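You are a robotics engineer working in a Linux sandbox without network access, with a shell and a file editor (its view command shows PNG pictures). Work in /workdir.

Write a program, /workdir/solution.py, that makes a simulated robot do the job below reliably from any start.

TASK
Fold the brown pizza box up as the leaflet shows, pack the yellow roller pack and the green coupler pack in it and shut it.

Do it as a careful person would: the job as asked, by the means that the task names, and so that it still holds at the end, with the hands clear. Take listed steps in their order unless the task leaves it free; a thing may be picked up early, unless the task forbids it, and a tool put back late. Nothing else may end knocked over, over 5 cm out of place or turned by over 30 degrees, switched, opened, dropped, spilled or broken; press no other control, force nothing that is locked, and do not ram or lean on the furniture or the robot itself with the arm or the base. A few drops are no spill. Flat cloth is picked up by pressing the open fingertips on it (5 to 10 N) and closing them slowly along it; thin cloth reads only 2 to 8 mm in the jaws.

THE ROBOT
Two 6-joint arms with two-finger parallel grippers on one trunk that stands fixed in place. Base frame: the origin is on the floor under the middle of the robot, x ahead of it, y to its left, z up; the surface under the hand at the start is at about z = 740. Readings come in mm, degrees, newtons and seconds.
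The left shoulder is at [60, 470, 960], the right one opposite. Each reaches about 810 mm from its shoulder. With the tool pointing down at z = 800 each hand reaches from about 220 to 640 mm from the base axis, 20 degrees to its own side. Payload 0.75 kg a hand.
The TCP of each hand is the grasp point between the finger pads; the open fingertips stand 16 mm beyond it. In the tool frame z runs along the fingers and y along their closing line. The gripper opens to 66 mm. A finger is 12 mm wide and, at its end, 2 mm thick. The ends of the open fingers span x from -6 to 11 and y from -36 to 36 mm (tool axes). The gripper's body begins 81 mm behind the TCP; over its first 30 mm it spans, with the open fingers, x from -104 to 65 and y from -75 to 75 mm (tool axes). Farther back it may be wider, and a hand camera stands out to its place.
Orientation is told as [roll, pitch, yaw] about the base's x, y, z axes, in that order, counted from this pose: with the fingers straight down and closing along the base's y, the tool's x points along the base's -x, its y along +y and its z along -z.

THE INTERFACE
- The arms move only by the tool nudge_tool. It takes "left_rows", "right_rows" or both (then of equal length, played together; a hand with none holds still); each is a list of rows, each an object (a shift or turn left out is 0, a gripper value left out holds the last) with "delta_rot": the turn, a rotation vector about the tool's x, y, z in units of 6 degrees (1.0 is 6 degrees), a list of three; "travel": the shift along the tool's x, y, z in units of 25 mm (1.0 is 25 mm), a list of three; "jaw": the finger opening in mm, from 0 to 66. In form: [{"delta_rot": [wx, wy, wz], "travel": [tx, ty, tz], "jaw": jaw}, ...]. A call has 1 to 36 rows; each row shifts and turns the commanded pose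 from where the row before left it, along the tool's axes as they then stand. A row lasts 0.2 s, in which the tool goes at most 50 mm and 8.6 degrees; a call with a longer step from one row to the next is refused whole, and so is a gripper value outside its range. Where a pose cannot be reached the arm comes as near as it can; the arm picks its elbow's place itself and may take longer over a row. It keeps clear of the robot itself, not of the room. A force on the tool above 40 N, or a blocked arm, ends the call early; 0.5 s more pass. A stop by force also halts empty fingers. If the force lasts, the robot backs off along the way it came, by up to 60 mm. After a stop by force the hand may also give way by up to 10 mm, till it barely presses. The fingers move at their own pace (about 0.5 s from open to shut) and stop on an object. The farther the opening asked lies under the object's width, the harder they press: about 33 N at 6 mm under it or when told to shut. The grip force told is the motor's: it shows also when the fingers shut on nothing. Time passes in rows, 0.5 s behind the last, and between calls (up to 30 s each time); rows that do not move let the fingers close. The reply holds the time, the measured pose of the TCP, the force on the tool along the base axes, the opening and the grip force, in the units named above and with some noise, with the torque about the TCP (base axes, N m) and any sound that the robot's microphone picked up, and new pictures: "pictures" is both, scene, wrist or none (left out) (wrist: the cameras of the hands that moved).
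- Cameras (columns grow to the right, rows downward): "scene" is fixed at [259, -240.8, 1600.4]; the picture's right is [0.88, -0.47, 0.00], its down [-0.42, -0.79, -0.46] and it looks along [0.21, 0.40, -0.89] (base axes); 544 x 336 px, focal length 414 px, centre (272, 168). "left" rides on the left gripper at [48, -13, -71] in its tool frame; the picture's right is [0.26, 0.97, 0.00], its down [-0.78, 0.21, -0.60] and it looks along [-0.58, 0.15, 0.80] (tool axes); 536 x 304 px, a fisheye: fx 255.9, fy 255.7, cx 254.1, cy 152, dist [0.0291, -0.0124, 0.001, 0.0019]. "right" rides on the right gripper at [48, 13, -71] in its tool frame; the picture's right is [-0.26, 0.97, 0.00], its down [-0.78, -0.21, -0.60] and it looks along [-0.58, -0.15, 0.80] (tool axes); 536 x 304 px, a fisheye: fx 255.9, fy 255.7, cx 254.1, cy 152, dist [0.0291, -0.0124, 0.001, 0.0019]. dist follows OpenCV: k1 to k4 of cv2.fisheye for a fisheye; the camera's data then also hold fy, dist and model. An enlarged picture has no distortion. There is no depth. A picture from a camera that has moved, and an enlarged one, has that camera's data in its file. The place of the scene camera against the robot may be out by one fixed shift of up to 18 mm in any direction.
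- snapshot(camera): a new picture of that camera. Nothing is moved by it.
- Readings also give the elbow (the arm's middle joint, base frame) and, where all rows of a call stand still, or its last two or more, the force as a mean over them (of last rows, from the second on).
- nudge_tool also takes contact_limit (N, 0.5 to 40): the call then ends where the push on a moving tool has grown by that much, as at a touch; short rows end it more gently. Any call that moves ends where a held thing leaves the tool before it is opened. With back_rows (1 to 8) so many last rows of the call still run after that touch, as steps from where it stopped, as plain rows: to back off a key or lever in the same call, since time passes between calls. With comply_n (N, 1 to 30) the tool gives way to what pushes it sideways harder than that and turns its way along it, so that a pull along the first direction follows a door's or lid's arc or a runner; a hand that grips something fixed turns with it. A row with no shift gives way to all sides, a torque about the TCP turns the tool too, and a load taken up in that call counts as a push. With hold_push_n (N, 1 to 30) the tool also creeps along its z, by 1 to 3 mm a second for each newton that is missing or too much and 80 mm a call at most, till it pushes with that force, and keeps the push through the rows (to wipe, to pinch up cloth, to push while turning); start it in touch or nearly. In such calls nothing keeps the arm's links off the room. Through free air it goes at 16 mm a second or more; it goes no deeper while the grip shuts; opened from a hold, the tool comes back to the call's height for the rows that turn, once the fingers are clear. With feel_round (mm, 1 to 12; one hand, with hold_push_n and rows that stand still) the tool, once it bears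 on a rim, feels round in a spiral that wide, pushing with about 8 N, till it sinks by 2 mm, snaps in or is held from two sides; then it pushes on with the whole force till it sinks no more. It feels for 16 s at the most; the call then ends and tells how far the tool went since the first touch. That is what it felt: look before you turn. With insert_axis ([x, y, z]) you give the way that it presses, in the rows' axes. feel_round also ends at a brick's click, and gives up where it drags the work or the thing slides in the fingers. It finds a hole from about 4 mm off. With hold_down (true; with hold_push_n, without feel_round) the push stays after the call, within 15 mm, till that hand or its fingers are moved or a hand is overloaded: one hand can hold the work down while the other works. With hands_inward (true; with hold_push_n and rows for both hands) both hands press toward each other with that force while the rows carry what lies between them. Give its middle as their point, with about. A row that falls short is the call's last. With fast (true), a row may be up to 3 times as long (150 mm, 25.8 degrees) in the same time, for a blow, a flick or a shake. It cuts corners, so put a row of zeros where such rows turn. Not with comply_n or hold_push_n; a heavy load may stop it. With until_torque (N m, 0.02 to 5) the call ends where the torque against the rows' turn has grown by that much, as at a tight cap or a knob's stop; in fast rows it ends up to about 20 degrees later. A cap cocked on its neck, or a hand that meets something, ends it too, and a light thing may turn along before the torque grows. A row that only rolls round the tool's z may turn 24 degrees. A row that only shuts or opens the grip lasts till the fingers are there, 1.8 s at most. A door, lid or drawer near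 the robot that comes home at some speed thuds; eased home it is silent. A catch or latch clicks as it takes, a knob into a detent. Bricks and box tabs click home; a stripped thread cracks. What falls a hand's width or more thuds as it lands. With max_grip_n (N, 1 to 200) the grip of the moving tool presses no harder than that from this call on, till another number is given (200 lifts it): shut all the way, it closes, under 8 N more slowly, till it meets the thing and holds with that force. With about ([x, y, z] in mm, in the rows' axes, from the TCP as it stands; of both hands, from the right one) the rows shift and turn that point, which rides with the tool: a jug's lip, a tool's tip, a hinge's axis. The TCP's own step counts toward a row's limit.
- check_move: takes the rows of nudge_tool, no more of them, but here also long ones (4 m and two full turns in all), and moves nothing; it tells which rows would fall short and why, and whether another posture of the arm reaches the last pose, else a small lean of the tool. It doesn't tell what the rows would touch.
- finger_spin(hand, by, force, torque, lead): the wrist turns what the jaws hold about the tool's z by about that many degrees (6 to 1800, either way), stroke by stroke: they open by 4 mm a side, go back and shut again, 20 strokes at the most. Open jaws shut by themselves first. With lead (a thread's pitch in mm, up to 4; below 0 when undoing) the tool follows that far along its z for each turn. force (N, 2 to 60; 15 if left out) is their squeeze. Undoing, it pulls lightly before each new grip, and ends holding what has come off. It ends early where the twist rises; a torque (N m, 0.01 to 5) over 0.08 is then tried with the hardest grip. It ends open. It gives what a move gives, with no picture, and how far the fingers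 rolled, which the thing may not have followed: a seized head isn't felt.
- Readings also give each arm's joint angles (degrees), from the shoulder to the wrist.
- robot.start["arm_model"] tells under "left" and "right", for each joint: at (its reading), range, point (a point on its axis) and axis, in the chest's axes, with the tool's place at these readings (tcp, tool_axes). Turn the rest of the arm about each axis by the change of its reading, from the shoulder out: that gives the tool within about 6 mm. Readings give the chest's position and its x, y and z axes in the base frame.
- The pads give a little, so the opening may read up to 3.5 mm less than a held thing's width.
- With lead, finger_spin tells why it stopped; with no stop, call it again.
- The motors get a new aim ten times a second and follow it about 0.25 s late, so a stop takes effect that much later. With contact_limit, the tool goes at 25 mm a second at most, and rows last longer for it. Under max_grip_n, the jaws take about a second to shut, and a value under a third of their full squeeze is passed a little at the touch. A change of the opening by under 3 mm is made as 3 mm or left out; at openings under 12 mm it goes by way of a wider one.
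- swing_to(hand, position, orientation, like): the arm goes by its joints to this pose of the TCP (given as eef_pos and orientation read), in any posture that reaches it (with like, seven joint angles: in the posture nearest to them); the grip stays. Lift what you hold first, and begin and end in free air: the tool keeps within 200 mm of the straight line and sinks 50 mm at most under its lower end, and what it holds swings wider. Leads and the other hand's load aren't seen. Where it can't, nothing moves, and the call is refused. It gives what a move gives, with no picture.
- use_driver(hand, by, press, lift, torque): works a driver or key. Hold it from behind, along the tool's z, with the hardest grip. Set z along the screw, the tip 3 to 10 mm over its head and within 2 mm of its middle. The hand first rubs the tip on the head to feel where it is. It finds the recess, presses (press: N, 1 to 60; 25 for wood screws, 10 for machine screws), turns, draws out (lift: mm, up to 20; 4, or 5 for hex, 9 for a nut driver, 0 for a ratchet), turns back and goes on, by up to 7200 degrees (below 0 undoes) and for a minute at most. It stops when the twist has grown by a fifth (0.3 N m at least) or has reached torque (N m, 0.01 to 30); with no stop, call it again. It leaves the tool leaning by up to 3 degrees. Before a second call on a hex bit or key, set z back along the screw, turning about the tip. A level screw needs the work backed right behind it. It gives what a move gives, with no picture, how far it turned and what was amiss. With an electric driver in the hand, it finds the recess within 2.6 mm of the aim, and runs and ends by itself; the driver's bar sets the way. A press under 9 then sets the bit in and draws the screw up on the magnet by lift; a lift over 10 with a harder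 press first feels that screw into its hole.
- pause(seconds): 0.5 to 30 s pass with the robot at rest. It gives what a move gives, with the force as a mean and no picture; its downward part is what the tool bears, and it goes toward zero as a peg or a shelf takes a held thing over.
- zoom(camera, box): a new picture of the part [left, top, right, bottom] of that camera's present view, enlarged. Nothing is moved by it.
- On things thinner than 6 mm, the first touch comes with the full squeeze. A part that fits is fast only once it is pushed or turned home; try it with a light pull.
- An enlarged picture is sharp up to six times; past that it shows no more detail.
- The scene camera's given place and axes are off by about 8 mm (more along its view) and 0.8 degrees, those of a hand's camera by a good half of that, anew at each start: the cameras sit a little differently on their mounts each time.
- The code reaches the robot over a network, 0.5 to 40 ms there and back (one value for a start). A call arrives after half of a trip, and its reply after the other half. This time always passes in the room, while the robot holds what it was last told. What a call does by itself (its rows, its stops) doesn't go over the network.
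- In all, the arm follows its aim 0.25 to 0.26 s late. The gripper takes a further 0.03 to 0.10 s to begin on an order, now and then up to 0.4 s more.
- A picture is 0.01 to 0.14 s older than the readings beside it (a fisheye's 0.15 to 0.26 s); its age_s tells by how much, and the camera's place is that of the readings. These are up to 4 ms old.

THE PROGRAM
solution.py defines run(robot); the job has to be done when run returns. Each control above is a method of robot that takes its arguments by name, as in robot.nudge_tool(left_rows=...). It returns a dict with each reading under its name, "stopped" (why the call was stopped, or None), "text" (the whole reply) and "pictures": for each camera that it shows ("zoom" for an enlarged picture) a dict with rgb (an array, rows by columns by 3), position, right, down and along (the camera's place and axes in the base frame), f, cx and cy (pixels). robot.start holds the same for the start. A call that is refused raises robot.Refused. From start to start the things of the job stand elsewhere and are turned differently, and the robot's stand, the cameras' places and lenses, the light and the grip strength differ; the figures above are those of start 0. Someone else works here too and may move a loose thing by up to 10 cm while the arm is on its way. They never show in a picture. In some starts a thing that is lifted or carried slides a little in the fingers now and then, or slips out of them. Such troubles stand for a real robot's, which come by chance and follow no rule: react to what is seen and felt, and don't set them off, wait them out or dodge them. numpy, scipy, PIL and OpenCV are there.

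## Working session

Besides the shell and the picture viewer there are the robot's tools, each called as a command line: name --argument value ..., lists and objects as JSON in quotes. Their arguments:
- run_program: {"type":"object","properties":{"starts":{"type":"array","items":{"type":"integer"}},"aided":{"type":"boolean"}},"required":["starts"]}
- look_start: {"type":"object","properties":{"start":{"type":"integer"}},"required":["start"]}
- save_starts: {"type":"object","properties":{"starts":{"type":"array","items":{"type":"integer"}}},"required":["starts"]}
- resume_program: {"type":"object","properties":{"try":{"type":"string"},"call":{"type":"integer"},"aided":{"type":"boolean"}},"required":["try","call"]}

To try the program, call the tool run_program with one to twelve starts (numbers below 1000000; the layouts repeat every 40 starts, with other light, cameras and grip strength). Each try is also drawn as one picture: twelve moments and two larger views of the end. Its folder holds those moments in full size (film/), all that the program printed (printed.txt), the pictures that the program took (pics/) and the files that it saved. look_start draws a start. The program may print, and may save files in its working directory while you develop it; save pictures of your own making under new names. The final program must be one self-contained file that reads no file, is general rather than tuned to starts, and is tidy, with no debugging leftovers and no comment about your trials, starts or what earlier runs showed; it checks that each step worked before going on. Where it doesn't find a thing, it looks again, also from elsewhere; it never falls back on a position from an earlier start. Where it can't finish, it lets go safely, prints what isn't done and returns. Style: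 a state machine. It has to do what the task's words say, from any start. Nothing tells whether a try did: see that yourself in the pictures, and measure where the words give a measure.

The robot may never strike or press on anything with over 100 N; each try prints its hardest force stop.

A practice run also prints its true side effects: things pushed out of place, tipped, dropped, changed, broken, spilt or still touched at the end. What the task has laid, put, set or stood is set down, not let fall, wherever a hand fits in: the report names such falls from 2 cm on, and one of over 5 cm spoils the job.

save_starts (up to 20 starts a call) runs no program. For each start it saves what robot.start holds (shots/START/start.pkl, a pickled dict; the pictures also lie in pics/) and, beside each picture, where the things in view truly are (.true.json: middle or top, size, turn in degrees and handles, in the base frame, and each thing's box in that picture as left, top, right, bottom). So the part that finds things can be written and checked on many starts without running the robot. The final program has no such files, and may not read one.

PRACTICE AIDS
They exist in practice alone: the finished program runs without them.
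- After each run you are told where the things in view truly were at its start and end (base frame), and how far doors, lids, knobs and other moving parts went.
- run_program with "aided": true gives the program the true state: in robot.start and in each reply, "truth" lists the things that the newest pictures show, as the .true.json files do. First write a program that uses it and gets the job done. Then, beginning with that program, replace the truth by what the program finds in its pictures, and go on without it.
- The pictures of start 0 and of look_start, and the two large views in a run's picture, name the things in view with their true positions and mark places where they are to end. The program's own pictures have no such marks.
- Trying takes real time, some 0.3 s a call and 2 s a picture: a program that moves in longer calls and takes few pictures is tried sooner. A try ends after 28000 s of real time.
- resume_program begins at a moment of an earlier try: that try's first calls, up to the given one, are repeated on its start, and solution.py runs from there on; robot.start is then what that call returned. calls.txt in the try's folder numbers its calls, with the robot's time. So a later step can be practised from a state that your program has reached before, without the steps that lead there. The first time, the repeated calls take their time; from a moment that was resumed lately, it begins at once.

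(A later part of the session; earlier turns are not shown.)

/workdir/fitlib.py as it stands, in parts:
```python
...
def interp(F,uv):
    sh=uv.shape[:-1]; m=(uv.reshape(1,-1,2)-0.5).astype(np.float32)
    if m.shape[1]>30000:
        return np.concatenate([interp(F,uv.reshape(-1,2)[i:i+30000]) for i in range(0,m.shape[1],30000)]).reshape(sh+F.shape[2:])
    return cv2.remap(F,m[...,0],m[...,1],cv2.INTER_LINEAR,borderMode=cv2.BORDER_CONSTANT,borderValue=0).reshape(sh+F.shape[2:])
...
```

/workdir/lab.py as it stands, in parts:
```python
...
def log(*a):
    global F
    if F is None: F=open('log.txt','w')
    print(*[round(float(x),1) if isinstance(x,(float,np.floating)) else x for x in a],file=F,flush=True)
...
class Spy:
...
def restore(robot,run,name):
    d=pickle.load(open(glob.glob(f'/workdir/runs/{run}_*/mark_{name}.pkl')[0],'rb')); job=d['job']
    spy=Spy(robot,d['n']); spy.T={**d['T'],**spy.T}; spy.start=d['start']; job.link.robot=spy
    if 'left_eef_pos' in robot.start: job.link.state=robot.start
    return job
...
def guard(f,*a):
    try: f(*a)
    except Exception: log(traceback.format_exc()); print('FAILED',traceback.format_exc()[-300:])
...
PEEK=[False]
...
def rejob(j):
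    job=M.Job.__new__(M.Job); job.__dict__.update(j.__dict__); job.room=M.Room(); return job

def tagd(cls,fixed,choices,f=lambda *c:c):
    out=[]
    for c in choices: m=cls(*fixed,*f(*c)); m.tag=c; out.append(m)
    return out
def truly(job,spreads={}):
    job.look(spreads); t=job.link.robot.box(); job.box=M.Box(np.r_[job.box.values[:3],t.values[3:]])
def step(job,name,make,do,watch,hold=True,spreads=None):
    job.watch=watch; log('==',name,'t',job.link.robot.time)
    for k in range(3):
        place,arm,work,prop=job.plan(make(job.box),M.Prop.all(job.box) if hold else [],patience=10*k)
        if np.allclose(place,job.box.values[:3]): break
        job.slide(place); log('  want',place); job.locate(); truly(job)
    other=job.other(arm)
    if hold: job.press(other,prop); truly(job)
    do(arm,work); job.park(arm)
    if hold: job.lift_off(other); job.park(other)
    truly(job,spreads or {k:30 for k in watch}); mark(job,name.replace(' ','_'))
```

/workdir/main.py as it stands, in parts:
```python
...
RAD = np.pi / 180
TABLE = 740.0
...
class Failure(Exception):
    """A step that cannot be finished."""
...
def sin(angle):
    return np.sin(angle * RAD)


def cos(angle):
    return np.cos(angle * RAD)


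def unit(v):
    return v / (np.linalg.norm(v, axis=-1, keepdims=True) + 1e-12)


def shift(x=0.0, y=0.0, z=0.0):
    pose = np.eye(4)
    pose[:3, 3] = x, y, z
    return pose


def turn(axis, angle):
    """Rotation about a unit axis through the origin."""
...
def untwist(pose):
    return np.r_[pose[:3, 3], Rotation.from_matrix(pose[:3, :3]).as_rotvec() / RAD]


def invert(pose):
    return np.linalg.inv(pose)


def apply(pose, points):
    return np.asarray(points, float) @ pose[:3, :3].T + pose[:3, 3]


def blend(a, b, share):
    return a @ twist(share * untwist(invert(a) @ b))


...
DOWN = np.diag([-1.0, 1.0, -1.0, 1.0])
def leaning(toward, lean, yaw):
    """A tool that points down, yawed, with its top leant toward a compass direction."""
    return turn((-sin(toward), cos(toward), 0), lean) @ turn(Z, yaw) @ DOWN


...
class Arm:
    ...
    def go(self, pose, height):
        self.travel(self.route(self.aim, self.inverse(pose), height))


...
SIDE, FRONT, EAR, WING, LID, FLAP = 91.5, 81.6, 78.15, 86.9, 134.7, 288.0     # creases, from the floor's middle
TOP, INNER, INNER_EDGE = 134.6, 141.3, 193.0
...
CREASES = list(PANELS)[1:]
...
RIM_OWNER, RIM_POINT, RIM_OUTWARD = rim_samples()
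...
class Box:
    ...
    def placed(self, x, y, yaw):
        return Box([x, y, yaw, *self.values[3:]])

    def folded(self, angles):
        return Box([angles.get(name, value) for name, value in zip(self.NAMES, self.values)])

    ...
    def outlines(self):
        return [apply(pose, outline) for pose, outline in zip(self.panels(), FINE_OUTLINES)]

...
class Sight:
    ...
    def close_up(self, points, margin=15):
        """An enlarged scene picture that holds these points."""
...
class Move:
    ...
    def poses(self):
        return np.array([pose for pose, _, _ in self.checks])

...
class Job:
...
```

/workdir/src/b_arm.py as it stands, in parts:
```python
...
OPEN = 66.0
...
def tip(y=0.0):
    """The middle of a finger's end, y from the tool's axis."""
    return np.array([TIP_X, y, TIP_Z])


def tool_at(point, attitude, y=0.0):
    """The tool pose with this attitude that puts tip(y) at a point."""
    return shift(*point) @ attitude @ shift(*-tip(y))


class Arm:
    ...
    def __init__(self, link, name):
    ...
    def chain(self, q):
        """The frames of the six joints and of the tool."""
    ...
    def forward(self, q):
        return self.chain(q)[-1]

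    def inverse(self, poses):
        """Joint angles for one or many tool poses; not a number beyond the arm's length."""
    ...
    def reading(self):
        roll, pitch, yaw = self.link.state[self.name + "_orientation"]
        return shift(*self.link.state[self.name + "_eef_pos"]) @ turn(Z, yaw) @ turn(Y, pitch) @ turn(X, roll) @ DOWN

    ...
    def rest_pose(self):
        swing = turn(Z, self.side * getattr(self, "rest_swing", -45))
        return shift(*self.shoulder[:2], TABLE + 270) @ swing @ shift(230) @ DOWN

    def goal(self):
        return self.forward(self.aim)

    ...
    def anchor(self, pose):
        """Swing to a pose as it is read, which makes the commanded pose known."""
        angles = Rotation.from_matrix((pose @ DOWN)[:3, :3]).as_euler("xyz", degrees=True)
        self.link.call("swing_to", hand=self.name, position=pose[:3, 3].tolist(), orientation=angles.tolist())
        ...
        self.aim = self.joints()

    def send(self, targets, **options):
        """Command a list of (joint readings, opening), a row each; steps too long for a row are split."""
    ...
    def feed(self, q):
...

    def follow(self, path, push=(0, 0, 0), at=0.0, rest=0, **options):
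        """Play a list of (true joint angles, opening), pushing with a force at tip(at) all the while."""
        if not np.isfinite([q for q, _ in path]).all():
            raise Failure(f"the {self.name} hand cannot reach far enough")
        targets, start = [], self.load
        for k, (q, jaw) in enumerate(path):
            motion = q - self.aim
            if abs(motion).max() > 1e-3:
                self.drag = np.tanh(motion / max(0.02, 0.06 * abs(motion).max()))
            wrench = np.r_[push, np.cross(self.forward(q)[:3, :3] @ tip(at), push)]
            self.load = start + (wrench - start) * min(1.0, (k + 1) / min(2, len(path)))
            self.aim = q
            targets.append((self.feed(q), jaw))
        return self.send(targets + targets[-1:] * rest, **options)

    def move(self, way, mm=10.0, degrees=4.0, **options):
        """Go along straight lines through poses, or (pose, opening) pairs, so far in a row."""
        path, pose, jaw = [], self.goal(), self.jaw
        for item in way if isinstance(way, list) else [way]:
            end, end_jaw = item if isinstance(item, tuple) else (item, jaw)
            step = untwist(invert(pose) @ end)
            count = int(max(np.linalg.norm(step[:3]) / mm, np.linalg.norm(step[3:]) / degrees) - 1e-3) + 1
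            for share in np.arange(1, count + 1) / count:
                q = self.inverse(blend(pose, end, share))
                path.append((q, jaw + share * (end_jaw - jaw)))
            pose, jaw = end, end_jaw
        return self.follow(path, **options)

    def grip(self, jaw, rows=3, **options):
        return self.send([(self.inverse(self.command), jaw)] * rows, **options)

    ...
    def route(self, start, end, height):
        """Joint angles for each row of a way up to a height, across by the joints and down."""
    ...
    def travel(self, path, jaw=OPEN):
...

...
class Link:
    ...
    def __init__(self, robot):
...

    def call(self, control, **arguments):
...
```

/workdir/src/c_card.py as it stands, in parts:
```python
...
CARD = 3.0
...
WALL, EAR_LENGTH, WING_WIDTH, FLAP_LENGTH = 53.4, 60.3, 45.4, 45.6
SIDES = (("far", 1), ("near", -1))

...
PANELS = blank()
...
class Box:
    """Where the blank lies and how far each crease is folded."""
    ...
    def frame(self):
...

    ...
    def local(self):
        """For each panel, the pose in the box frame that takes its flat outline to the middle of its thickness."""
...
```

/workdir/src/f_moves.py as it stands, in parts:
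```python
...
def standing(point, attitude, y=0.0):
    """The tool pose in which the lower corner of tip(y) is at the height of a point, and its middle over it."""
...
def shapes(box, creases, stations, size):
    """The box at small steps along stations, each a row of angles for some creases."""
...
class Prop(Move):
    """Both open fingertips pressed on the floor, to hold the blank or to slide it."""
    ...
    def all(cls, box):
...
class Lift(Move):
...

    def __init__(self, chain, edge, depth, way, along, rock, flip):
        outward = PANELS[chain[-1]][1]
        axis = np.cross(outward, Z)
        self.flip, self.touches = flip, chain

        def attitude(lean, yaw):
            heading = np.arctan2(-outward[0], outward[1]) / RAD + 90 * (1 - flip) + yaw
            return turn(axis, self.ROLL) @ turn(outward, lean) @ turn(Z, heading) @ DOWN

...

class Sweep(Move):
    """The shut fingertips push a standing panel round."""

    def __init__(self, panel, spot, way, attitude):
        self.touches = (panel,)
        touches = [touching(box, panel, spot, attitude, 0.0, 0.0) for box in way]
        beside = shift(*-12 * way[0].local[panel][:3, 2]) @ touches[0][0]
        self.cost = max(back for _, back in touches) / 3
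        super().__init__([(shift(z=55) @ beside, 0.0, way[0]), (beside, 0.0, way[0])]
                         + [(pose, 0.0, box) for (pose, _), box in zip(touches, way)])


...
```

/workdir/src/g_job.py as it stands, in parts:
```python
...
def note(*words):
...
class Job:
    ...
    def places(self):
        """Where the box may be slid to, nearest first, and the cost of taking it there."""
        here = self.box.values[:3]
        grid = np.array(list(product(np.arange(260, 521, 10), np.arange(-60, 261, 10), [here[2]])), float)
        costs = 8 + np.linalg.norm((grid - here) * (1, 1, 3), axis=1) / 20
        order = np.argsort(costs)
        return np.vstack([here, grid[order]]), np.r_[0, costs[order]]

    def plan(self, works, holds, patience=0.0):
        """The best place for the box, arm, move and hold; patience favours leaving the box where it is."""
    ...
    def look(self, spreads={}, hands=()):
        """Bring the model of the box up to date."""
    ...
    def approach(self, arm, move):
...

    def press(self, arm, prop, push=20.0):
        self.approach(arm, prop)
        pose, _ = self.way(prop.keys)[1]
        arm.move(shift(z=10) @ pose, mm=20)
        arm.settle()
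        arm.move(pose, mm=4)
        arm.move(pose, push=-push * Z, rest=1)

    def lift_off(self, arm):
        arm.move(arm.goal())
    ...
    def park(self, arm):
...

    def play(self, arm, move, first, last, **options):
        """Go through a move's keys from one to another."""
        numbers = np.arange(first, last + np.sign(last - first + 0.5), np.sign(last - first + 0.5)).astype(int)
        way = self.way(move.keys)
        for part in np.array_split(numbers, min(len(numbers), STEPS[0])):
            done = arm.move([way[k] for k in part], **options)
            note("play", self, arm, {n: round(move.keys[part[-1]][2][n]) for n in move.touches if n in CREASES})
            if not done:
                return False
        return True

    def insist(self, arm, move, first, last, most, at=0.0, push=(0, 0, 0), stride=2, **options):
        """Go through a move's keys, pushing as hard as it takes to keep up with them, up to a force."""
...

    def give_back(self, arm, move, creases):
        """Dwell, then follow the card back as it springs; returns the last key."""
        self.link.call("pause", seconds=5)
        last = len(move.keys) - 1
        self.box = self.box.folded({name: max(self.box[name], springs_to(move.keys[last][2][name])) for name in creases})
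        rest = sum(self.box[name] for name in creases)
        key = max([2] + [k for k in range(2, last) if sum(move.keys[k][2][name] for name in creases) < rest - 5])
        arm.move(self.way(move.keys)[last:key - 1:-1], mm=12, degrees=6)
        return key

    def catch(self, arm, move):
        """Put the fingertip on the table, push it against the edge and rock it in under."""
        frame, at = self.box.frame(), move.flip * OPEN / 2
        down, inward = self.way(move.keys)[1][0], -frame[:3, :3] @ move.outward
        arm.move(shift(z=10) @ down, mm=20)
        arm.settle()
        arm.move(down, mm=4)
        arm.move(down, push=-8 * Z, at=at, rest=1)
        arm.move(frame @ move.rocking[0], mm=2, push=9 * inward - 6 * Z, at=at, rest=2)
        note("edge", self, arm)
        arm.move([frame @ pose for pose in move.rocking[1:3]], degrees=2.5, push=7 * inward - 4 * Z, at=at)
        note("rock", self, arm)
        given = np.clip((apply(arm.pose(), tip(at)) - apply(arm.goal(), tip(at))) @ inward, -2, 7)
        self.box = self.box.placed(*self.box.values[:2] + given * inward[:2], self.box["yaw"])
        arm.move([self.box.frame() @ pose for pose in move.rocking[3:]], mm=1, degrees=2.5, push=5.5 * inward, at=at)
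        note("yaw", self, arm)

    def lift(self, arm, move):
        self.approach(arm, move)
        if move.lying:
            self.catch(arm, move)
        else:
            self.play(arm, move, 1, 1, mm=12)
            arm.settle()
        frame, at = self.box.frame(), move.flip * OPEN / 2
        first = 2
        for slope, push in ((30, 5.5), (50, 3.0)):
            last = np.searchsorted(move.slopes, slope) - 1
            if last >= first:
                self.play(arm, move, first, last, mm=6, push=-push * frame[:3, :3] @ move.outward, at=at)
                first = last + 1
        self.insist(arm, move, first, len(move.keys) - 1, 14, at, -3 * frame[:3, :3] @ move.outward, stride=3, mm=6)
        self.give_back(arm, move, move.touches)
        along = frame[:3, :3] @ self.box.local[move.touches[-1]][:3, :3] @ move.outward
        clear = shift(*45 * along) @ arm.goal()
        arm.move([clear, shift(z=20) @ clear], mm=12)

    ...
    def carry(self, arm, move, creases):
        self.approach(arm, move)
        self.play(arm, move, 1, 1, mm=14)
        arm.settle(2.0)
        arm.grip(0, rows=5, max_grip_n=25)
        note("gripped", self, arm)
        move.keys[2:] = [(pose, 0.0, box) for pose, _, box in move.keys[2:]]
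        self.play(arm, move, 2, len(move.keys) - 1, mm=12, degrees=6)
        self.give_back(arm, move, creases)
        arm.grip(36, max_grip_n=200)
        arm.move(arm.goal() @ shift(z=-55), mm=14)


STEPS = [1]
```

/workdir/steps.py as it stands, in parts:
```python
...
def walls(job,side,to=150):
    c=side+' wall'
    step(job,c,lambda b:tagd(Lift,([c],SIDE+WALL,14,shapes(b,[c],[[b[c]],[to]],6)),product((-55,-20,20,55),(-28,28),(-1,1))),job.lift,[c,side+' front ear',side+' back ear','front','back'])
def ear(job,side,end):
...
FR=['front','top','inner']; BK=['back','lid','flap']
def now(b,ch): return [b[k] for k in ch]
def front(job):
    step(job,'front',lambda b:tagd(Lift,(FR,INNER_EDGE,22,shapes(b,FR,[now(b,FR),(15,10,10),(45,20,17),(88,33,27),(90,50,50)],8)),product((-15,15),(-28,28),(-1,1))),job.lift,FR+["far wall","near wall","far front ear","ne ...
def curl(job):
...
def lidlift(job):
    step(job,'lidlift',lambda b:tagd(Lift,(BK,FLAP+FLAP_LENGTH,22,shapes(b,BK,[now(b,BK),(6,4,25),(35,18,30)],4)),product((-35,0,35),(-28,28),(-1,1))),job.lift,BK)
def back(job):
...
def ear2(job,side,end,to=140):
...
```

```bash
cd /workdir && python3 - <<'E'
s=open('src/b_arm.py').read()
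old=s[s.index("    def follow(self"):s.index("    def grip(self")]
new='''    def follow(self, path, push=(0, 0, 0), at=0.0, rest=0, **options):
        """Play a list of (true joint angles, opening), pushing at tip(at) with one force, or one for each."""
        if not np.isfinite([q for q, _ in path]).all():
            raise Failure(f"the {self.name} hand cannot reach far enough")
        targets, start = [], self.load
        for k, ((q, jaw), force) in enumerate(zip(path, np.broadcast_to(push, (len(path), 3)))):
            motion = q - self.aim
            if abs(motion).max() > 1e-3:
                self.drag = np.tanh(motion / max(0.02, 0.06 * abs(motion).max()))
            wrench = np.r_[force, np.cross(self.forward(q)[:3, :3] @ tip(at), force)]
            self.load = start + (wrench - start) * min(1.0, (k + 1) / min(2, len(path)))
            self.aim = q
            targets.append((self.feed(q), jaw))
        return self.send(targets + targets[-1:] * rest, **options)

    def move(self, way, mm=10.0, degrees=4.0, push=(0, 0, 0), **options):
        """Go along straight lines through poses, or (pose, opening) pairs, so far in a row."""
        way = way if isinstance(way, list) else [way]
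        path, forces, pose, jaw = [], [], self.goal(), self.jaw
        for item, force in zip(way, np.broadcast_to(push, (len(way), 3))):
            end, end_jaw = item if isinstance(item, tuple) else (item, jaw)
            step = untwist(invert(pose) @ end)
            count = int(max(np.linalg.norm(step[:3]) / mm, np.linalg.norm(step[3:]) / degrees) - 1e-3) + 1
            for share in np.arange(1, count + 1) / count:
                path.append((self.inverse(blend(pose, end, share)), jaw + share * (end_jaw - jaw)))
                forces.append(force)
            pose, jaw = end, end_jaw
        return self.follow(path, forces, **options)

'''
s=s.replace(old,new); open('src/b_arm.py','w').write(s)

s=open('src/f_moves.py').read()
old=s[s.index("    def __init__(self, chain, edge, depth"):s.index("class Sweep")]
new='''    def __init__(self, chain, edge, depth, roll, way, along, rock, flip):
        outward = PANELS[chain[-1]][1]
        axis = np.cross(outward, Z)
        self.flip, self.touches = flip, chain

        def attitude(lean, yaw, roll=self.ROLL):
            heading = np.arctan2(-outward[0], outward[1]) / RAD + 90 * (1 - flip) + yaw
            return turn(axis, roll) @ turn(outward, lean) @ turn(Z, heading) @ DOWN

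        def under_edge(box):
            """The fingertip's place, the last panel's slope, the tool's roll and the way that the edge goes."""
            slope = sum(box[name] for name in chain)
            rolled = np.interp(slope, (10, 30), (self.ROLL, roll))
            corner = apply(box.local[chain[-1]], edge * outward + along * abs(axis) - Z * CARD / 2)
            pad = max(slope, 85 + rolled)
            point = corner - np.interp(slope, (0, 77), (4, depth)) * (cos(pad) * outward + sin(pad) * Z)
            point[2] = max(point[2], 0)
            return point, slope, rolled, unit(np.cross(axis, corner - PANELS[chain[0]][2] * outward))

        start, _, rolled, _ = under_edge(way[0])
        self.lying = start[2] < 5
        self.outward, self.pushes = outward, (start, outward)
        yaw = self.YAW * np.sign(rock)
        if self.lying:
            start[2] = 0
            self.footing = [start - 2 * outward, start + 14 * outward]
            down = standing(start + 7 * outward, attitude(0, yaw), flip * OPEN / 2)
            self.rocking = [standing(start + height * Z, attitude(*turns), flip * OPEN / 2) for height, *turns in
                            ((0, 0, yaw), (0, rock / 2, yaw), (0, rock, yaw), (2, rock, yaw), (5, rock, 0))]
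        else:
            down = standing(start + 12 * outward, attitude(rock, 0, rolled), flip * OPEN / 2)
        keys = [(shift(*10 * outward + 60 * Z) @ down, OPEN, way[0]), (down, OPEN, way[0])]
        self.slopes, self.forces = [0, 0], [0 * Z, 0 * Z]
        for box in way:
            point, slope, rolled, onward = under_edge(box)
            if self.lying and point[2] < 7:
                continue
            gap = np.interp(slope, (25, 75), (OPEN, 30))
            keys.append((standing(point, attitude(rock, 0, rolled), flip * gap / 2), gap, box))
            self.slopes.append(slope)
            needed = CREASE_MOMENT / (edge - PANELS[chain[0]][2]) * min(1.0, box[chain[0]] / 14)
            self.forces.append(needed * onward - np.interp(slope + 85 - (85 + rolled), (25, 60), (4.0, 0.0)) * outward)
        super().__init__(keys)


'''
s=s.replace(old,new).replace("np.interp(slope + 85 - (85 + rolled), (25, 60), (4.0, 0.0))","np.interp(slope - rolled, (25, 60), (5.0, 0.0))")
open('src/f_moves.py','w').write(s)
s=open('src/c_card.py').read()
s=s.replace('SIDES = (("far"','CREASE_MOMENT = 220.0       # N mm, about what a long crease takes once it yields\nSIDES = (("far"')
open('src/c_card.py','w').write(s)

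s=open('src/g_job.py').read()
old=s[s.index("        first = 2\n        for slope, push"):s.index("        self.give_back(arm, move, move.touches)\n        along")]
new='''        last = len(move.keys) - 1
        upright = min(last, np.searchsorted(move.slopes, 120))
        self.play(arm, move, 2, upright, mm=6, push=np.array(move.forces) @ frame[:3, :3].T, at=at)
        if len(move.touches) == 1:
            self.insist(arm, move, upright, last, 14, at, frame[:3, :3] @ move.forces[upright], stride=3, mm=6)
'''
s=s.replace(old,new)
s=s.replace('''    def play(self, arm, move, first, last, **options):''','''    def play(self, arm, move, first, last, push=(0, 0, 0), **options):''')
s=s.replace('''        way = self.way(move.keys)
        for part in np.array_split(numbers, min(len(numbers), STEPS[0])):
            done = arm.move([way[k] for k in part], **options)''','''        way, push = self.way(move.keys), np.broadcast_to(push, (len(move.keys), 3))
        for part in np.array_split(numbers, min(len(numbers), STEPS[0])):
            done = arm.move([way[k] for k in part], push=push[part], **options)''')
s=s.replace("np.arange(-60, 261, 10)","np.arange(70, 261, 10)")
s=s.replace('''key = max([2] + [k for k in range(2, last) if sum(move.keys[k][2][name] for name in creases) < rest - 5])''','''key = max([2] + [k for k in range(2, last) if sum(move.keys[k][2][name] for name in creases) < rest + margin])''').replace("def give_back(self, arm, move, creases):","def give_back(self, arm, move, creases, margin=-5):").replace("        self.give_back(arm, move, creases)\n        arm.grip(36","        self.give_back(arm, move, creases, 15)\n        arm.grip(36")
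open('src/g_job.py','w').write(s)
s=open('steps.py').read()
s=s.replace("SIDE+WALL,14,","SIDE+WALL,12,-8,").replace("FLAP+FLAP_LENGTH,22,","FLAP+FLAP_LENGTH,4,-20,")
s=s.replace("INNER_EDGE,22,shapes(b,FR,[now(b,FR),(15,10,10),(45,20,17),(88,33,27),(90,50,50)],8)","INNER_EDGE,4,-30,shapes(b,FR,[now(b,FR),(14,12,11),(30,17,13),(96,17,13)],8)")
open('steps.py','w').write(s)
E
cat > solution.py <<'E'
import sys; sys.path.insert(0,'/workdir')
from steps import *
def run(robot): guard(body,robot)
def body(robot):
    job=rejob(restore(robot,'029','far_wall')); PEEK[0]=True; STEPS[0]=2
    job.box=Box(job.box.values)
    walls(job,'far',150)
    for k in range(3):
        if job.box['near wall']<82: walls(job,'near',150)
    for end in ('front','back'):
        for side in ('far','near'): ear2(job,side,end,135)
    STEPS[0]=6
    front(job)
E
```

```text
(no output)
```

resume_program --try "029_start6" --call 163 --aided true

```text
start 6: the program ran to its end; ended at 585 s after 200 calls; force stops 0; side effects: none; picture: runs/033_start6/film.png
truly, at the start (base frame, mm): brown pizza box middle [380.0, 126.0, 741.0], turned -5.0 degrees; yellow roller pack middle [556.0, -203.0, 757.0], turned 99.0 degrees; brown pizza box inside top [381.0, 128.0, 743.0], turned -5.0 degrees; green coupler pack middle [447.0, -221.0, 757.0], turned 99.0 degrees; brown pizza box back wall middle [390.0, 234.0, 741.0], turned to -0.0 degrees (shut 90.0, open 0.0); brown pizza box left back ear middle [272.0, 244.0, 741.0], turned to 0.0 degrees (shut 90.0, open 0.0); brown pizza box left side middle [263.0, 136.0, 741.0], turned to -0.0 degrees (shut 90.0, open 0.0); brown pizza box right back ear middle [507.0, 224.0, 741.0], turned to 0.0 degrees (shut 90.0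, open 0.0); brown pizza box right side middle [498.0, 117.0, 741.0], turned to 0.0 degrees (shut 90.0, open 0.0); brown pizza box lid middle [398.0, 337.0, 741.0], turned to 0.0 degrees (shut 90.0, open 0.0); brown pizza box front wall middle [371.0, 19.0, 741.0], turned to -0.0 degrees (shut 90.0, open 0.0); brown pizza box left lid wing middle [291.0, 349.0, 741.0], turned to 0.0 degrees (shut 90.0, open 0.0); brown pizza box left front ear middle [254.0, 29.0, 741.0], turned to -0.0 degrees (shut 90.0, open 0.0); brown pizza box right lid wing middle [506.0, 331.0, 741.0], turned to 0.0 degrees (shut 90.0, open 0.0); brown pizza box wall top middle [369.0, -11.0, 741.0], turned to -0.0 degrees (shut 90.0, open 0.0); brown pizza box right front ear middle [489.0, 9.0, 741.0], turned to -0.0 degrees (shut 90.0, open 0.0)
truly, at the end (base frame, mm): brown pizza box middle [306.0, 74.0, 742.0], turned -5.0 degrees; yellow roller pack middle [556.0, -203.0, 757.0], turned 99.0 degrees; brown pizza box inside top [307.0, 75.0, 743.0], turned -5.0 degrees; green coupler pack middle [447.0, -221.0, 757.0], turned 99.0 degrees; brown pizza box lid flap middle [332.0, 382.0, 742.0], turned to 0.0 degrees (shut 90.0, open 0.0); brown pizza box left lid wing middle [217.0, 296.0, 742.0], turned to 0.0 degrees (shut 90.0, open 0.0)
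truly, parts that move: brown pizza box back wall turns from 90 (shut) to 0 (open) degrees: -0 at the start, -0 to 0.1 on the way, -0 at the end; brown pizza box left back ear turns from 90 (shut) to 0 (open) degrees: 0 at the start, 0 to 0.1 on the way, 0.1 at the end; brown pizza box left side turns from 90 (shut) to 0 (open) degrees: -0 at the start, -0 to 6.4 on the way, 0.9 at the end; brown pizza box right back ear turns from 90 (shut) to 0 (open) degrees: 0 at the start, -72.3 to 0 on the way, -38.3 at the end; brown pizza box right side turns from 90 (shut) to 0 (open) degrees: 0 at the start, 0 to 159.1 on the way, 86.2 at the end; brown pizza box lid turns from 90 (shut) to 0 (open) degrees: 0 at the start, -0.1 to 0 on the way, 0 at the end; brown pizza box front wall turns from 90 (shut) to 0 (open) degrees: -0 at the start, -0 to 0.1 on the way, 0 at the end; brown pizza box left lid wing turns from 90 (shut) to 0 (open) degrees: 0 at the start, 0 to 0 on the way, 0 at the end
FAILED lan(make(job.box),M.Prop.all(job.box) if hold else [],patience=10*k)
                        ~~~~~~~~^^^^^^^^^^^^^^^^^^^^^^^^^^^^^^^^^^^^^^^^^^^^^^^^^^^^^^^^^^^^^^^^^
  File "/workdir/main.py", line 1195, in plan
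    raise Failure("the hands cannot reach it")
main.Failure: the hands cannot reach it
```

```bash
cd /workdir && cat $(ls -d runs/* | tail -1)/log.txt | sed 's/ front=0.0 back=0.0//' | grep -v "^[0-9]* look" | cut -c1-160 | head -90
```

```text
== far wall t 255.6
plan 8.3 [366.9 196.3  -0.5] left (-20, -28, -1) crowd 0.0 hold [-40. -55.] 32.0
  173 play e [-1  2  0] g 66 [74] | FW=74 FFE=0.1 FBE=0.0
  176 play e [-6  0 -4] g 31 [97] | FW=105 FFE=0.1 FBE=0.0
  178 play e [-5  1 -3] g 31 [121] | FW=126 FFE=0.1 FBE=0.0
  180 insist e [-3  1 -1] g 31 [132] [-3.6 -0.  -2. ] | FW=134 FFE=-0.2 FBE=-0.2
  182 insist e [4 0 5] g 30 [150] [-1.8 -1.8 -8.3] | FW=142 FFE=-13 FBE=-13
  184 insist e [2 0 2] g 30 [150] [ -1.   -3.9 -12.4] | FW=146 FFE=-26 FBE=-26
  186 insist e [ 1 -1  1] g 30 [150] [ -0.4  -3.6 -13.5] | FW=148 FFE=-33 FBE=-32
MARK far_wall 194 t 302.6
== near wall t 302.6
plan 57.5 [420.  90.  -0.] right (-20, -28, 1) crowd 0.0 hold [40. 25.] 0.0
  201 slid e [ 7 -2  0] g 66 [  0. -25.   3.] 0.0 0.0 | NW=0.1 NFE=0.0 NBE=0.1
  want [420.  90.  -0.]
plan 43.4 [423.1  88.9   0.2] right (-20, -28, 1) crowd 0.0 hold [40. 25.] 0.0
  222 edge e [-2  1  2] g 66 | NW=-0.0 NFE=0.1 NBE=0.1 front=0.0 back=0.1
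  224 rock e [ 0  0 -2] g 66 | NW=5.0 NFE=0.1 NBE=0.1 front=0.0 back=0.1
  226 yaw e [17 -3  4] g 66 | NW=1.4 NFE=0.1 NBE=0.1 front=0.0 back=0.1
  228 play e [14 -1  9] g 36 [66] | NW=1.4 NFE=0.1 NBE=0.1 front=0.0 back=0.1
  230 play e [12 -5  5] g 30 [120] | NW=1.4 NFE=0.1 NBE=0.1 front=0.0 back=0.1
  232 insist e [11 -5  3] g 30 [132] [ 3.6  0.  -1.9] | NW=1.4 NFE=0.1 NBE=0.1 front=0.0 back=0.1
  234 insist e [4 0 5] g 30 [150] [ 1.   1.5 -1.8] | NW=1.3 NFE=0.1 NBE=0.1 front=0.0 back=0.1
  236 insist e [2 2 4] g 30 [150] [-0.3  1.2 -0.8] | NW=1.3 NFE=0.1 NBE=0.1 front=0.0 back=0.1
  238 insist e [1 1 4] g 30 [150] [-1.2  0.   0.8] | NW=1.3 NFE=0.1 NBE=0.1 front=0.0 back=0.1
MARK near_wall 246 t 388.1
== near wall t 388.1
plan 43.2 [422.7  90.3   0.2] right (-20, -28, 1) crowd 0.0 hold [40. 25.] 0.0
  260 edge e [-4  1  2] g 66 | NW=1.3 NFE=0.1 NBE=0.1
  262 rock e [ 0  0 -2] g 66 | NW=5.5 NFE=0.1 NBE=0.1
  264 yaw e [16 -5 -1] g 66 | NW=1.2 NFE=0.1 NBE=0.1
  266 play e [13 -1  8] g 36 [67] | NW=1.2 NFE=0.1 NBE=0.1
  268 play e [10 -5 -1] g 30 [120] | NW=1.2 NFE=0.1 NBE=0.1
  270 insist e [10 -5 -1] g 30 [132] [ 3.6  0.  -1.9] | NW=1.2 NFE=0.1 NBE=0.1
  272 insist e [2 1 2] g 30 [150] [ 1.1  0.9 -0.7] | NW=1.2 NFE=0.1 NBE=0.1
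  274 insist e [3 1 2] g 30 [150] [ 0.7  1.4 -1.3] | NW=1.2 NFE=0.1 NBE=0.1
  276 insist e [3 2 2] g 30 [150] [ 0.3  2.  -1.9] | NW=1.2 NFE=0.1 NBE=0.1
MARK near_wall 284 t 450.4
== near wall t 450.4
plan 43.3 [423.   90.1   0.1] right (-20, -28, 1) crowd 0.0 hold [40. 25.] 0.0
  299 edge e [-1  0  3] g 66 | NW=1.0 NFE=0.1 NBE=0.1 front=0.1 back=0.0
  301 rock e [ 0 -1 -2] g 66 | NW=6.4 NFE=0.1 NBE=0.1 front=0.1 back=0.0
  303 yaw e [17 -3  8] g 66 | NW=1.2 NFE=0.1 NBE=0.1 front=0.1 back=0.0
  305 play e [11  1 12] g 36 [67] | NW=1.2 NFE=0.1 NBE=0.1 front=0.1 back=0.0
  307 play e [10 -4  5] g 30 [120] | NW=1.2 NFE=0.1 NBE=0.1 front=0.1 back=0.0
  309 insist e [11 -4  5] g 30 [132] [ 3.6  0.  -1.9] | NW=1.2 NFE=0.1 NBE=0.1 front=0.1 back=0.0
  311 insist e [ 4  2 10] g 30 [150] [0.4 0.2 1. ] | NW=1.2 NFE=0.1 NBE=0.1 front=0.1 back=0.0
  313 insist e [ 3  3 10] g 30 [150] [-0.1  1.3 -0.2] | NW=1.2 NFE=0.1 NBE=0.1 front=0.1 back=0.0
  315 insist e [1 4 9] g 30 [150] [-0.5  1.9 -1.1] | NW=1.2 NFE=0.1 NBE=0.1 front=0.1 back=0.0
MARK near_wall 323 t 513.2
== far front ear t 513.2
plan 40.3 [300.   70.    0.1] right (0, 1) crowd 0.0 hold [ 0. 55.] 32.0
  331 slid e [-3  2  1] g 66 [  0. -25.   3.] 0.0 0.2 | FFE=-38 FW=92
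  want [300.   70.    0.1]
plan 17.5 [305.7  72.   -5.5] right (0, 1) crowd 0.0 hold [ 0. 55.] 32.0
  347 play e [-1  2  7] g 36 [-38, 92] | FFE=-38 FW=92
  350 gripped e [ 1 -1  0] g 2 | FFE=-38 FW=92
  352 play e [ 0 -1 -1] g 2 [40, 86] | FFE=40 FW=86
  354 play e [-2  2  0] g 2 [135, 86] | FFE=133 FW=86
MARK far_front_ear 363 t 584.9
== near front ear t 584.9
plan inf
Traceback (most recent call last):
  File "/workdir/lab.py", line 59, in guard
    try: f(*a)
         ~^^^^
  File "solution.py", line 11, in body
    for side in ('far','near'): ear2(job,side,end,135)
                                ~~~~^^^^^^^^^^^^^^^^^^
  File "/workdir/steps.py", line 31, in ear2
    step(job,c,make,lambda a,m:job.carry(a,m,[c]),[c,w])
    ~~~~^^^^^^^^^^^^^^^^^^^^^^^^^^^^^^^^^^^^^^^^^^^^^^^^
  File "/workdir/lab.py", line 92, in step
    place,arm,work,prop=job.plan(make(job.box),M.Prop.all(job.box) if hold else [],patience=10*k)
                        ~~~~~~~~^^^^^^^^^^^^^^^^^^^^^^^^^^^^^^^^^^^^^^^^^^^^^^^^^^^^^^^^^^^^^^^^^
  File "/workdir/main.py", line 1195, in plan
    raise Failure("the hands cannot reach it")
main.Failure: the hands cannot reach it
```

```bash
cd /workdir && python3 - <<'E'
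s=open('src/f_moves.py').read()
s=s.replace('''            heading = np.arctan2(-outward[0], outward[1]) / RAD + 90 * (1 - flip) + yaw
            return turn(axis, roll) @ turn(outward, lean) @ turn(Z, heading) @ DOWN
''','''            heading = np.arctan2(-outward[0], outward[1]) / RAD + 90 * (1 - flip)
            return turn(Z, yaw) @ turn(axis, roll) @ turn(outward, lean) @ turn(Z, heading) @ DOWN
''')
s=s.replace("((0, 0, yaw), (0, rock / 2, yaw), (0, rock, yaw), (2, rock, yaw), (5, rock, 0))]","((0, 0, yaw), (0, rock / 2, yaw), (0, rock, yaw), (0, rock, -yaw / 2), (6, rock, -yaw / 2))]")
s=s.replace("keys.append((standing(point, attitude(rock, 0, rolled), flip * gap / 2), gap, box))","keys.append((standing(point, attitude(rock, np.interp(slope, (20, 50), (-yaw / 2, 0)), rolled), flip * gap / 2), gap, box))")
open('src/f_moves.py','w').write(s)
s=open('src/g_job.py').read()
old=s[s.index("        arm.move(frame @ move.rocking[0]"):s.index("    def lift(self")]
new='''        H = PARAM["H"]
        arm.move(frame @ move.rocking[0], mm=2, push=H * inward - 7 * Z, at=at, rest=2)
        note("edge", self, arm)
        arm.move([frame @ pose for pose in move.rocking[1:3]], degrees=2.5, push=H * inward - 4 * Z, at=at)
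        note("rock", self, arm)
        given = np.clip((apply(arm.pose(), tip(at)) - apply(arm.goal(), tip(at))) @ inward, -2, 7)
        self.box = self.box.placed(*self.box.values[:2] + given * inward[:2], self.box["yaw"])
        arm.move(self.box.frame() @ move.rocking[3], degrees=2.5, push=H * inward - PARAM["press"] * Z, at=at)
        note("yaw", self, arm)
        arm.move(self.box.frame() @ move.rocking[4], mm=1.5, push=PARAM["lift"] * inward, at=at)
        note("up", self, arm)

'''
s=s.replace(old,new).replace("STEPS = [1]","STEPS = [1]\nPARAM = dict(H=12, press=3, lift=9, counter=5)")
s=s.replace("def press(self, arm, prop, push=20.0):","def press(self, arm, prop, push=20.0, against=0 * Z):").replace("arm.move(pose, push=-push * Z, rest=1)","arm.move(pose, push=-push * Z, rest=1)\n        if against.any():\n            arm.move(pose, push=self.box.frame()[:3, :3] @ against - push * Z)")
open('src/g_job.py','w').write(s)
s=open('lab.py').read()
s=s.replace("if hold: job.press(other,prop); truly(job)","if hold: job.press(other,prop,against=M.PARAM['counter']*work.outward if isinstance(work,M.Lift) else 0*M.Z); truly(job)")
open('lab.py','w').write(s)
s=open('steps.py').read()
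s+='''
def liftmoves(b,c):
    if 'wall' in c: return tagd(Lift,([c],SIDE+WALL,12,-8,shapes(b,[c],[[b[c]],[146]],6)),product((-55,-20,20,55),(-28,28),(-1,1)))
    if c=='front': return tagd(Lift,(FR,INNER_EDGE,4,-30,shapes(b,FR,[now(b,FR),(14,12,11),(30,17,13),(96,17,13)],8)),product((-15,15),(-28,28),(-1,1)))
    return tagd(Lift,(BK,FLAP+FLAP_LENGTH,4,-20,shapes(b,BK,[now(b,BK),(6,4,25),(35,18,30)],4)),product((-35,0,35),(-28,28),(-1,1)))
def trial(job,c,params,keep=lambda m:True):
    import lab
    spy=job.link.robot; job.box=job.box.folded({k:0 for k in CREASES if job.box[k]<4})
    job.places=lambda: (job.box.values[None,:3],np.zeros(1))
    moves=[m for m in liftmoves(job.box,c) if keep(m)]
    try: place,arm,work,prop=job.plan(moves,Prop.all(job.box))
    except Failure: return
    other=job.other(arm); job.press(other,prop,against=5*work.outward); line=[]
    def nt(tag,job,*a):
        if tag in('edge','rock','yaw','up'):
            at=work.flip*33; e=job.box.frame()[:3,:3].T@(apply(arm.pose(),tip(at))-apply(arm.goal(),tip(at)))
            job.sight.close_up(np.vstack(job.box.outlines())); b=spy.box()
            z=apply(b.local[work.touches[-1]],RIM_POINT[RIM_OWNER==list(PANELS).index(work.touches[-1])])[:,2].max()-1.5
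            line.append(f"{tag} in{-e@work.outward:3.0f} z{e[2]:3.0f} edge{z:5.1f}")
    M.note=nt
    for p in params:
        PARAM.update(p); job.look(); before=job.box.values[:3].copy(); line.clear(); job.approach(arm,work); job.catch(arm,work)
        arm.move(arm.goal()); arm.move(shift(*job.box.frame()[:3,:3]@(15*work.outward+15*Z))@arm.goal()); arm.move(shift(z=30)@arm.goal(),mm=15)
        job.look(); log('  ',p,' | '.join(line),'moved',job.box.values[:3]-before)
    M.note=lab.note; job.park(arm); job.lift_off(other); job.park(other); truly(job)
'''
open('steps.py','w').write(s)
E
cat > solution.py <<'E'
import sys; sys.path.insert(0,'/workdir')
from steps import *
def run(robot): guard(body,robot)
def body(robot):
    job=rejob(restore(robot,'033','near_wall'))
    job.box=Box(job.box.values)
    P=[dict(H=12,press=3,lift=9),dict(H=12,press=3,lift=9),dict(H=9,press=3,lift=8),dict(H=15,press=5,lift=11)]
    trial(job,'near wall',P)
    trial(job,'near wall',P,lambda m:m.tag[1]>0)
    trial(job,'front',P[1:])
    trial(job,'lid',P[1:])
E
```

```text
(no output)
```

resume_program --try "033_start6" --call 323 --aided true

```text
start 6: the program ran to its end; ended at 790 s after 239 calls; force stops 0; side effects: none; picture: runs/034_start6/film.png
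truly, at the start (base frame, mm): brown pizza box middle [380.0, 126.0, 741.0], turned -5.0 degrees; yellow roller pack middle [556.0, -203.0, 757.0], turned 99.0 degrees; brown pizza box inside top [381.0, 128.0, 743.0], turned -5.0 degrees; green coupler pack middle [447.0, -221.0, 757.0], turned 99.0 degrees; brown pizza box back wall middle [390.0, 234.0, 741.0], turned to -0.0 degrees (shut 90.0, open 0.0); brown pizza box left back ear middle [272.0, 244.0, 741.0], turned to 0.0 degrees (shut 90.0, open 0.0); brown pizza box left side middle [263.0, 136.0, 741.0], turned to -0.0 degrees (shut 90.0, open 0.0); brown pizza box right back ear middle [507.0, 224.0, 741.0], turned to 0.0 degrees (shut 90.0, open 0.0); brown pizza box right side middle [498.0, 117.0, 741.0], turned to 0.0 degrees (shut 90.0, open 0.0); brown pizza box lid middle [398.0, 337.0, 741.0], turned to 0.0 degrees (shut 90.0, open 0.0); brown pizza box front wall middle [371.0, 19.0, 741.0], turned to -0.0 degrees (shut 90.0, open 0.0); brown pizza box left lid wing middle [291.0, 349.0, 741.0], turned to 0.0 degrees (shut 90.0, open 0.0); brown pizza box left front ear middle [254.0, 29.0, 741.0], turned to -0.0 degrees (shut 90.0, open 0.0); brown pizza box right lid wing middle [506.0, 331.0, 741.0], turned to 0.0 degrees (shut 90.0, open 0.0); brown pizza box wall top middle [369.0, -11.0, 741.0], turned to -0.0 degrees (shut 90.0, open 0.0); brown pizza box right front ear middle [489.0, 9.0, 741.0], turned to -0.0 degrees (shut 90.0, open 0.0)
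truly, at the end (base frame, mm): brown pizza box middle [431.0, 92.0, 742.0], turned -1.0 degrees; yellow roller pack middle [556.0, -203.0, 757.0], turned 99.0 degrees; brown pizza box inside top [431.0, 93.0, 743.0], turned -1.0 degrees; green coupler pack middle [447.0, -221.0, 757.0], turned 99.0 degrees; brown pizza box lid flap middle [437.0, 401.0, 742.0], turned to 0.1 degrees (shut 90.0, open 0.0); brown pizza box left lid wing middle [328.0, 308.0, 742.0], turned to 0.0 degrees (shut 90.0, open 0.0)
truly, parts that move: brown pizza box back wall turns from 90 (shut) to 0 (open) degrees: -0 at the start, -0 to 1.1 on the way, -0 at the end; brown pizza box left back ear turns from 90 (shut) to 0 (open) degrees: 0 at the start, 0 to 0.1 on the way, 0.1 at the end; brown pizza box left side turns from 90 (shut) to 0 (open) degrees: -0 at the start, -0 to 12 on the way, 0.3 at the end; brown pizza box right back ear turns from 90 (shut) to 0 (open) degrees: 0 at the start, -72.3 to 0 on the way, -38.2 at the end; brown pizza box right side turns from 90 (shut) to 0 (open) degrees: 0 at the start, 0 to 159.1 on the way, 92.1 at the end; brown pizza box lid turns from 90 (shut) to 0 (open) degrees: 0 at the start, -0.1 to 2.3 on the way, 0 at the end; brown pizza box front wall turns from 90 (shut) to 0 (open) degrees: -0 at the start, -0 to 0.1 on the way, 0 at the end; brown pizza box left lid wing turns from 90 (shut) to 0 (open) degrees: 0 at the start, 0 to 0 on the way, 0 at the end
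```

```bash
cd /workdir && cat $(ls -d runs/* | tail -1)/log.txt | cut -c1-220 | head -60
```

```text
plan 46.7 [423.5  90.    0.1] right (-55, -28, 1) crowd 11.8 hold [40. 25.] 0.0
   {'H': 12, 'press': 3, 'lift': 9} edge in -3 z  2 edge  1.1 | rock in -1 z -2 edge  6.6 | yaw in  0 z  1 edge  6.6 | up in  0 z -8 edge  7.1 moved [-1.4  0.6  0.2]
   {'H': 12, 'press': 3, 'lift': 9} edge in -1 z  2 edge  0.6 | rock in  1 z -2 edge  6.3 | yaw in  0 z  1 edge  6.3 | up in -0 z -8 edge  6.8 moved [ 0.6  1.5 -0.2]
   {'H': 9, 'press': 3, 'lift': 8} edge in -5 z  1 edge  1.0 | rock in  0 z -2 edge  5.9 | yaw in  0 z  1 edge  5.5 | up in -0 z -8 edge  6.3 moved [-0.2  0.   0.1]
   {'H': 15, 'press': 5, 'lift': 11} edge in -1 z  2 edge  0.8 | rock in  1 z -3 edge  6.6 | yaw in  0 z  1 edge  6.7 | up in -0 z -8 edge  7.3 moved [ 1.4  1.7 -0.5]
407 look [424.3  92.8  -0.4] err [ 0.3 -3.2 -0.4] fit 187  | FW=92 FFE=-38 FBE=-38
plan 52.9 [424.3  92.8  -0.4] left (20, 28, -1) crowd 0.0 hold [ 40. -25.] 32.0
   {'H': 12, 'press': 3, 'lift': 9} edge in -6 z  1 edge  0.7 | rock in -1 z -1 edge  6.0 | yaw in  1 z -0 edge  6.1 | up in  1 z -4 edge 11.1 moved [ 0.  -1.3 -0.4]
   {'H': 12, 'press': 3, 'lift': 9} edge in -3 z  0 edge  0.1 | rock in -1 z -1 edge  5.1 | yaw in  1 z  0 edge  5.1 | up in  1 z -4 edge  9.5 moved [ 0.6 -0.8 -0.2]
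   {'H': 9, 'press': 3, 'lift': 8} edge in -7 z  0 edge  0.2 | rock in -1 z -0 edge  4.6 | yaw in  0 z  0 edge  4.6 | up in -0 z -4 edge  8.6 moved [ 0.1  0.1 -0.3]
   {'H': 15, 'press': 5, 'lift': 11} edge in -1 z  1 edge  0.2 | rock in  5 z -1 edge  5.3 | yaw in  2 z  0 edge  5.2 | up in  1 z -5 edge  9.5 moved [ 7.  -2.8 -0.6]
493 look [431.5  90.   -1.7] err [ 0.5 -4.  -0.7] fit 187  | FW=92 FFE=-38 FBE=-38
plan inf
plan 1.5 [431.5  90.   -1.7] left (0, 28, 1) crowd 0.0 hold [  0. -55.] 18.0
   {'H': 12, 'press': 3, 'lift': 9} edge in -2 z -1 edge  0.0 | rock in -2 z -0 edge  5.6 | yaw in  1 z -1 edge  5.6 | up in  1 z -2 edge 11.4 moved [-0.1 -0.5  0.1]
   {'H': 9, 'press': 3, 'lift': 8} edge in -6 z -1 edge  0.0 | rock in -3 z -0 edge  5.0 | yaw in  0 z -1 edge  3.2 | up in  0 z -4 edge  7.2 moved [-0.1 -0.1  0.1]
   {'H': 15, 'press': 5, 'lift': 11} edge in -2 z -1 edge  0.0 | rock in -1 z -0 edge  5.7 | yaw in  1 z -1 edge  5.7 | up in  1 z -1 edge 12.4 moved [ 0.3 -0.8 -0.1]
562 look [431.2  88.   -1.7] err [ 0.2 -4.  -0.7] fit 190  | FW=92 FFE=-38 FBE=-38
```

```bash
cd /workdir && cat > solution.py <<'E'
import sys; sys.path.insert(0,'/workdir')
from steps import *
def run(robot): guard(body,robot)
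def body(robot):
    job=Job(Spy(robot)); rng=np.random.default_rng(1); data={}
    for arm in job.arms: arm.anchor(arm.reading()); 
    for arm in job.arms: arm.go(arm.rest_pose(),230)
    for arm in job.arms:
        rows=[]; poses=[]
        while len(poses)<22:
            p=np.array([rng.uniform(260,470),rng.uniform(-120,330)*-arm.side,TABLE+rng.uniform(110,150)])
            P=tool_at(p,leaning(np.arctan2(*(arm.shoulder-p)[1::-1])/RAD+rng.uniform(-90,90),rng.uniform(0,40),rng.uniform(0,360))); q=arm.inverse(P)
            if 38<q[2]<150 and 25<q[4]<110 and abs(q[5])<140 and q[1]<62: poses.append(q)
        for q in sorted(poses,key=lambda q:q[5]):
            s=rng.choice([-1,1],6); d=s*np.array([2,3,3,3,3,3.])
            arm.travel(arm.route(arm.aim,q-d,110))
            for sign in (1,-1):
                arm.send([(q-sign*d*k,66) for k in (1,1,.75,.5,.25,0)])
                a=arm.inverse(arm.reading()); job.link.call('pause',seconds=2); b=arm.inverse(arm.reading())
                rows.append(np.r_[q,sign*s,a-q,b-q])
            arm.aim=q
        data[arm.name]=np.array(rows); arm.go(arm.rest_pose(),200)
    pickle.dump(data,open('fr.pkl','wb'))
E
```

```text
(no output)
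```

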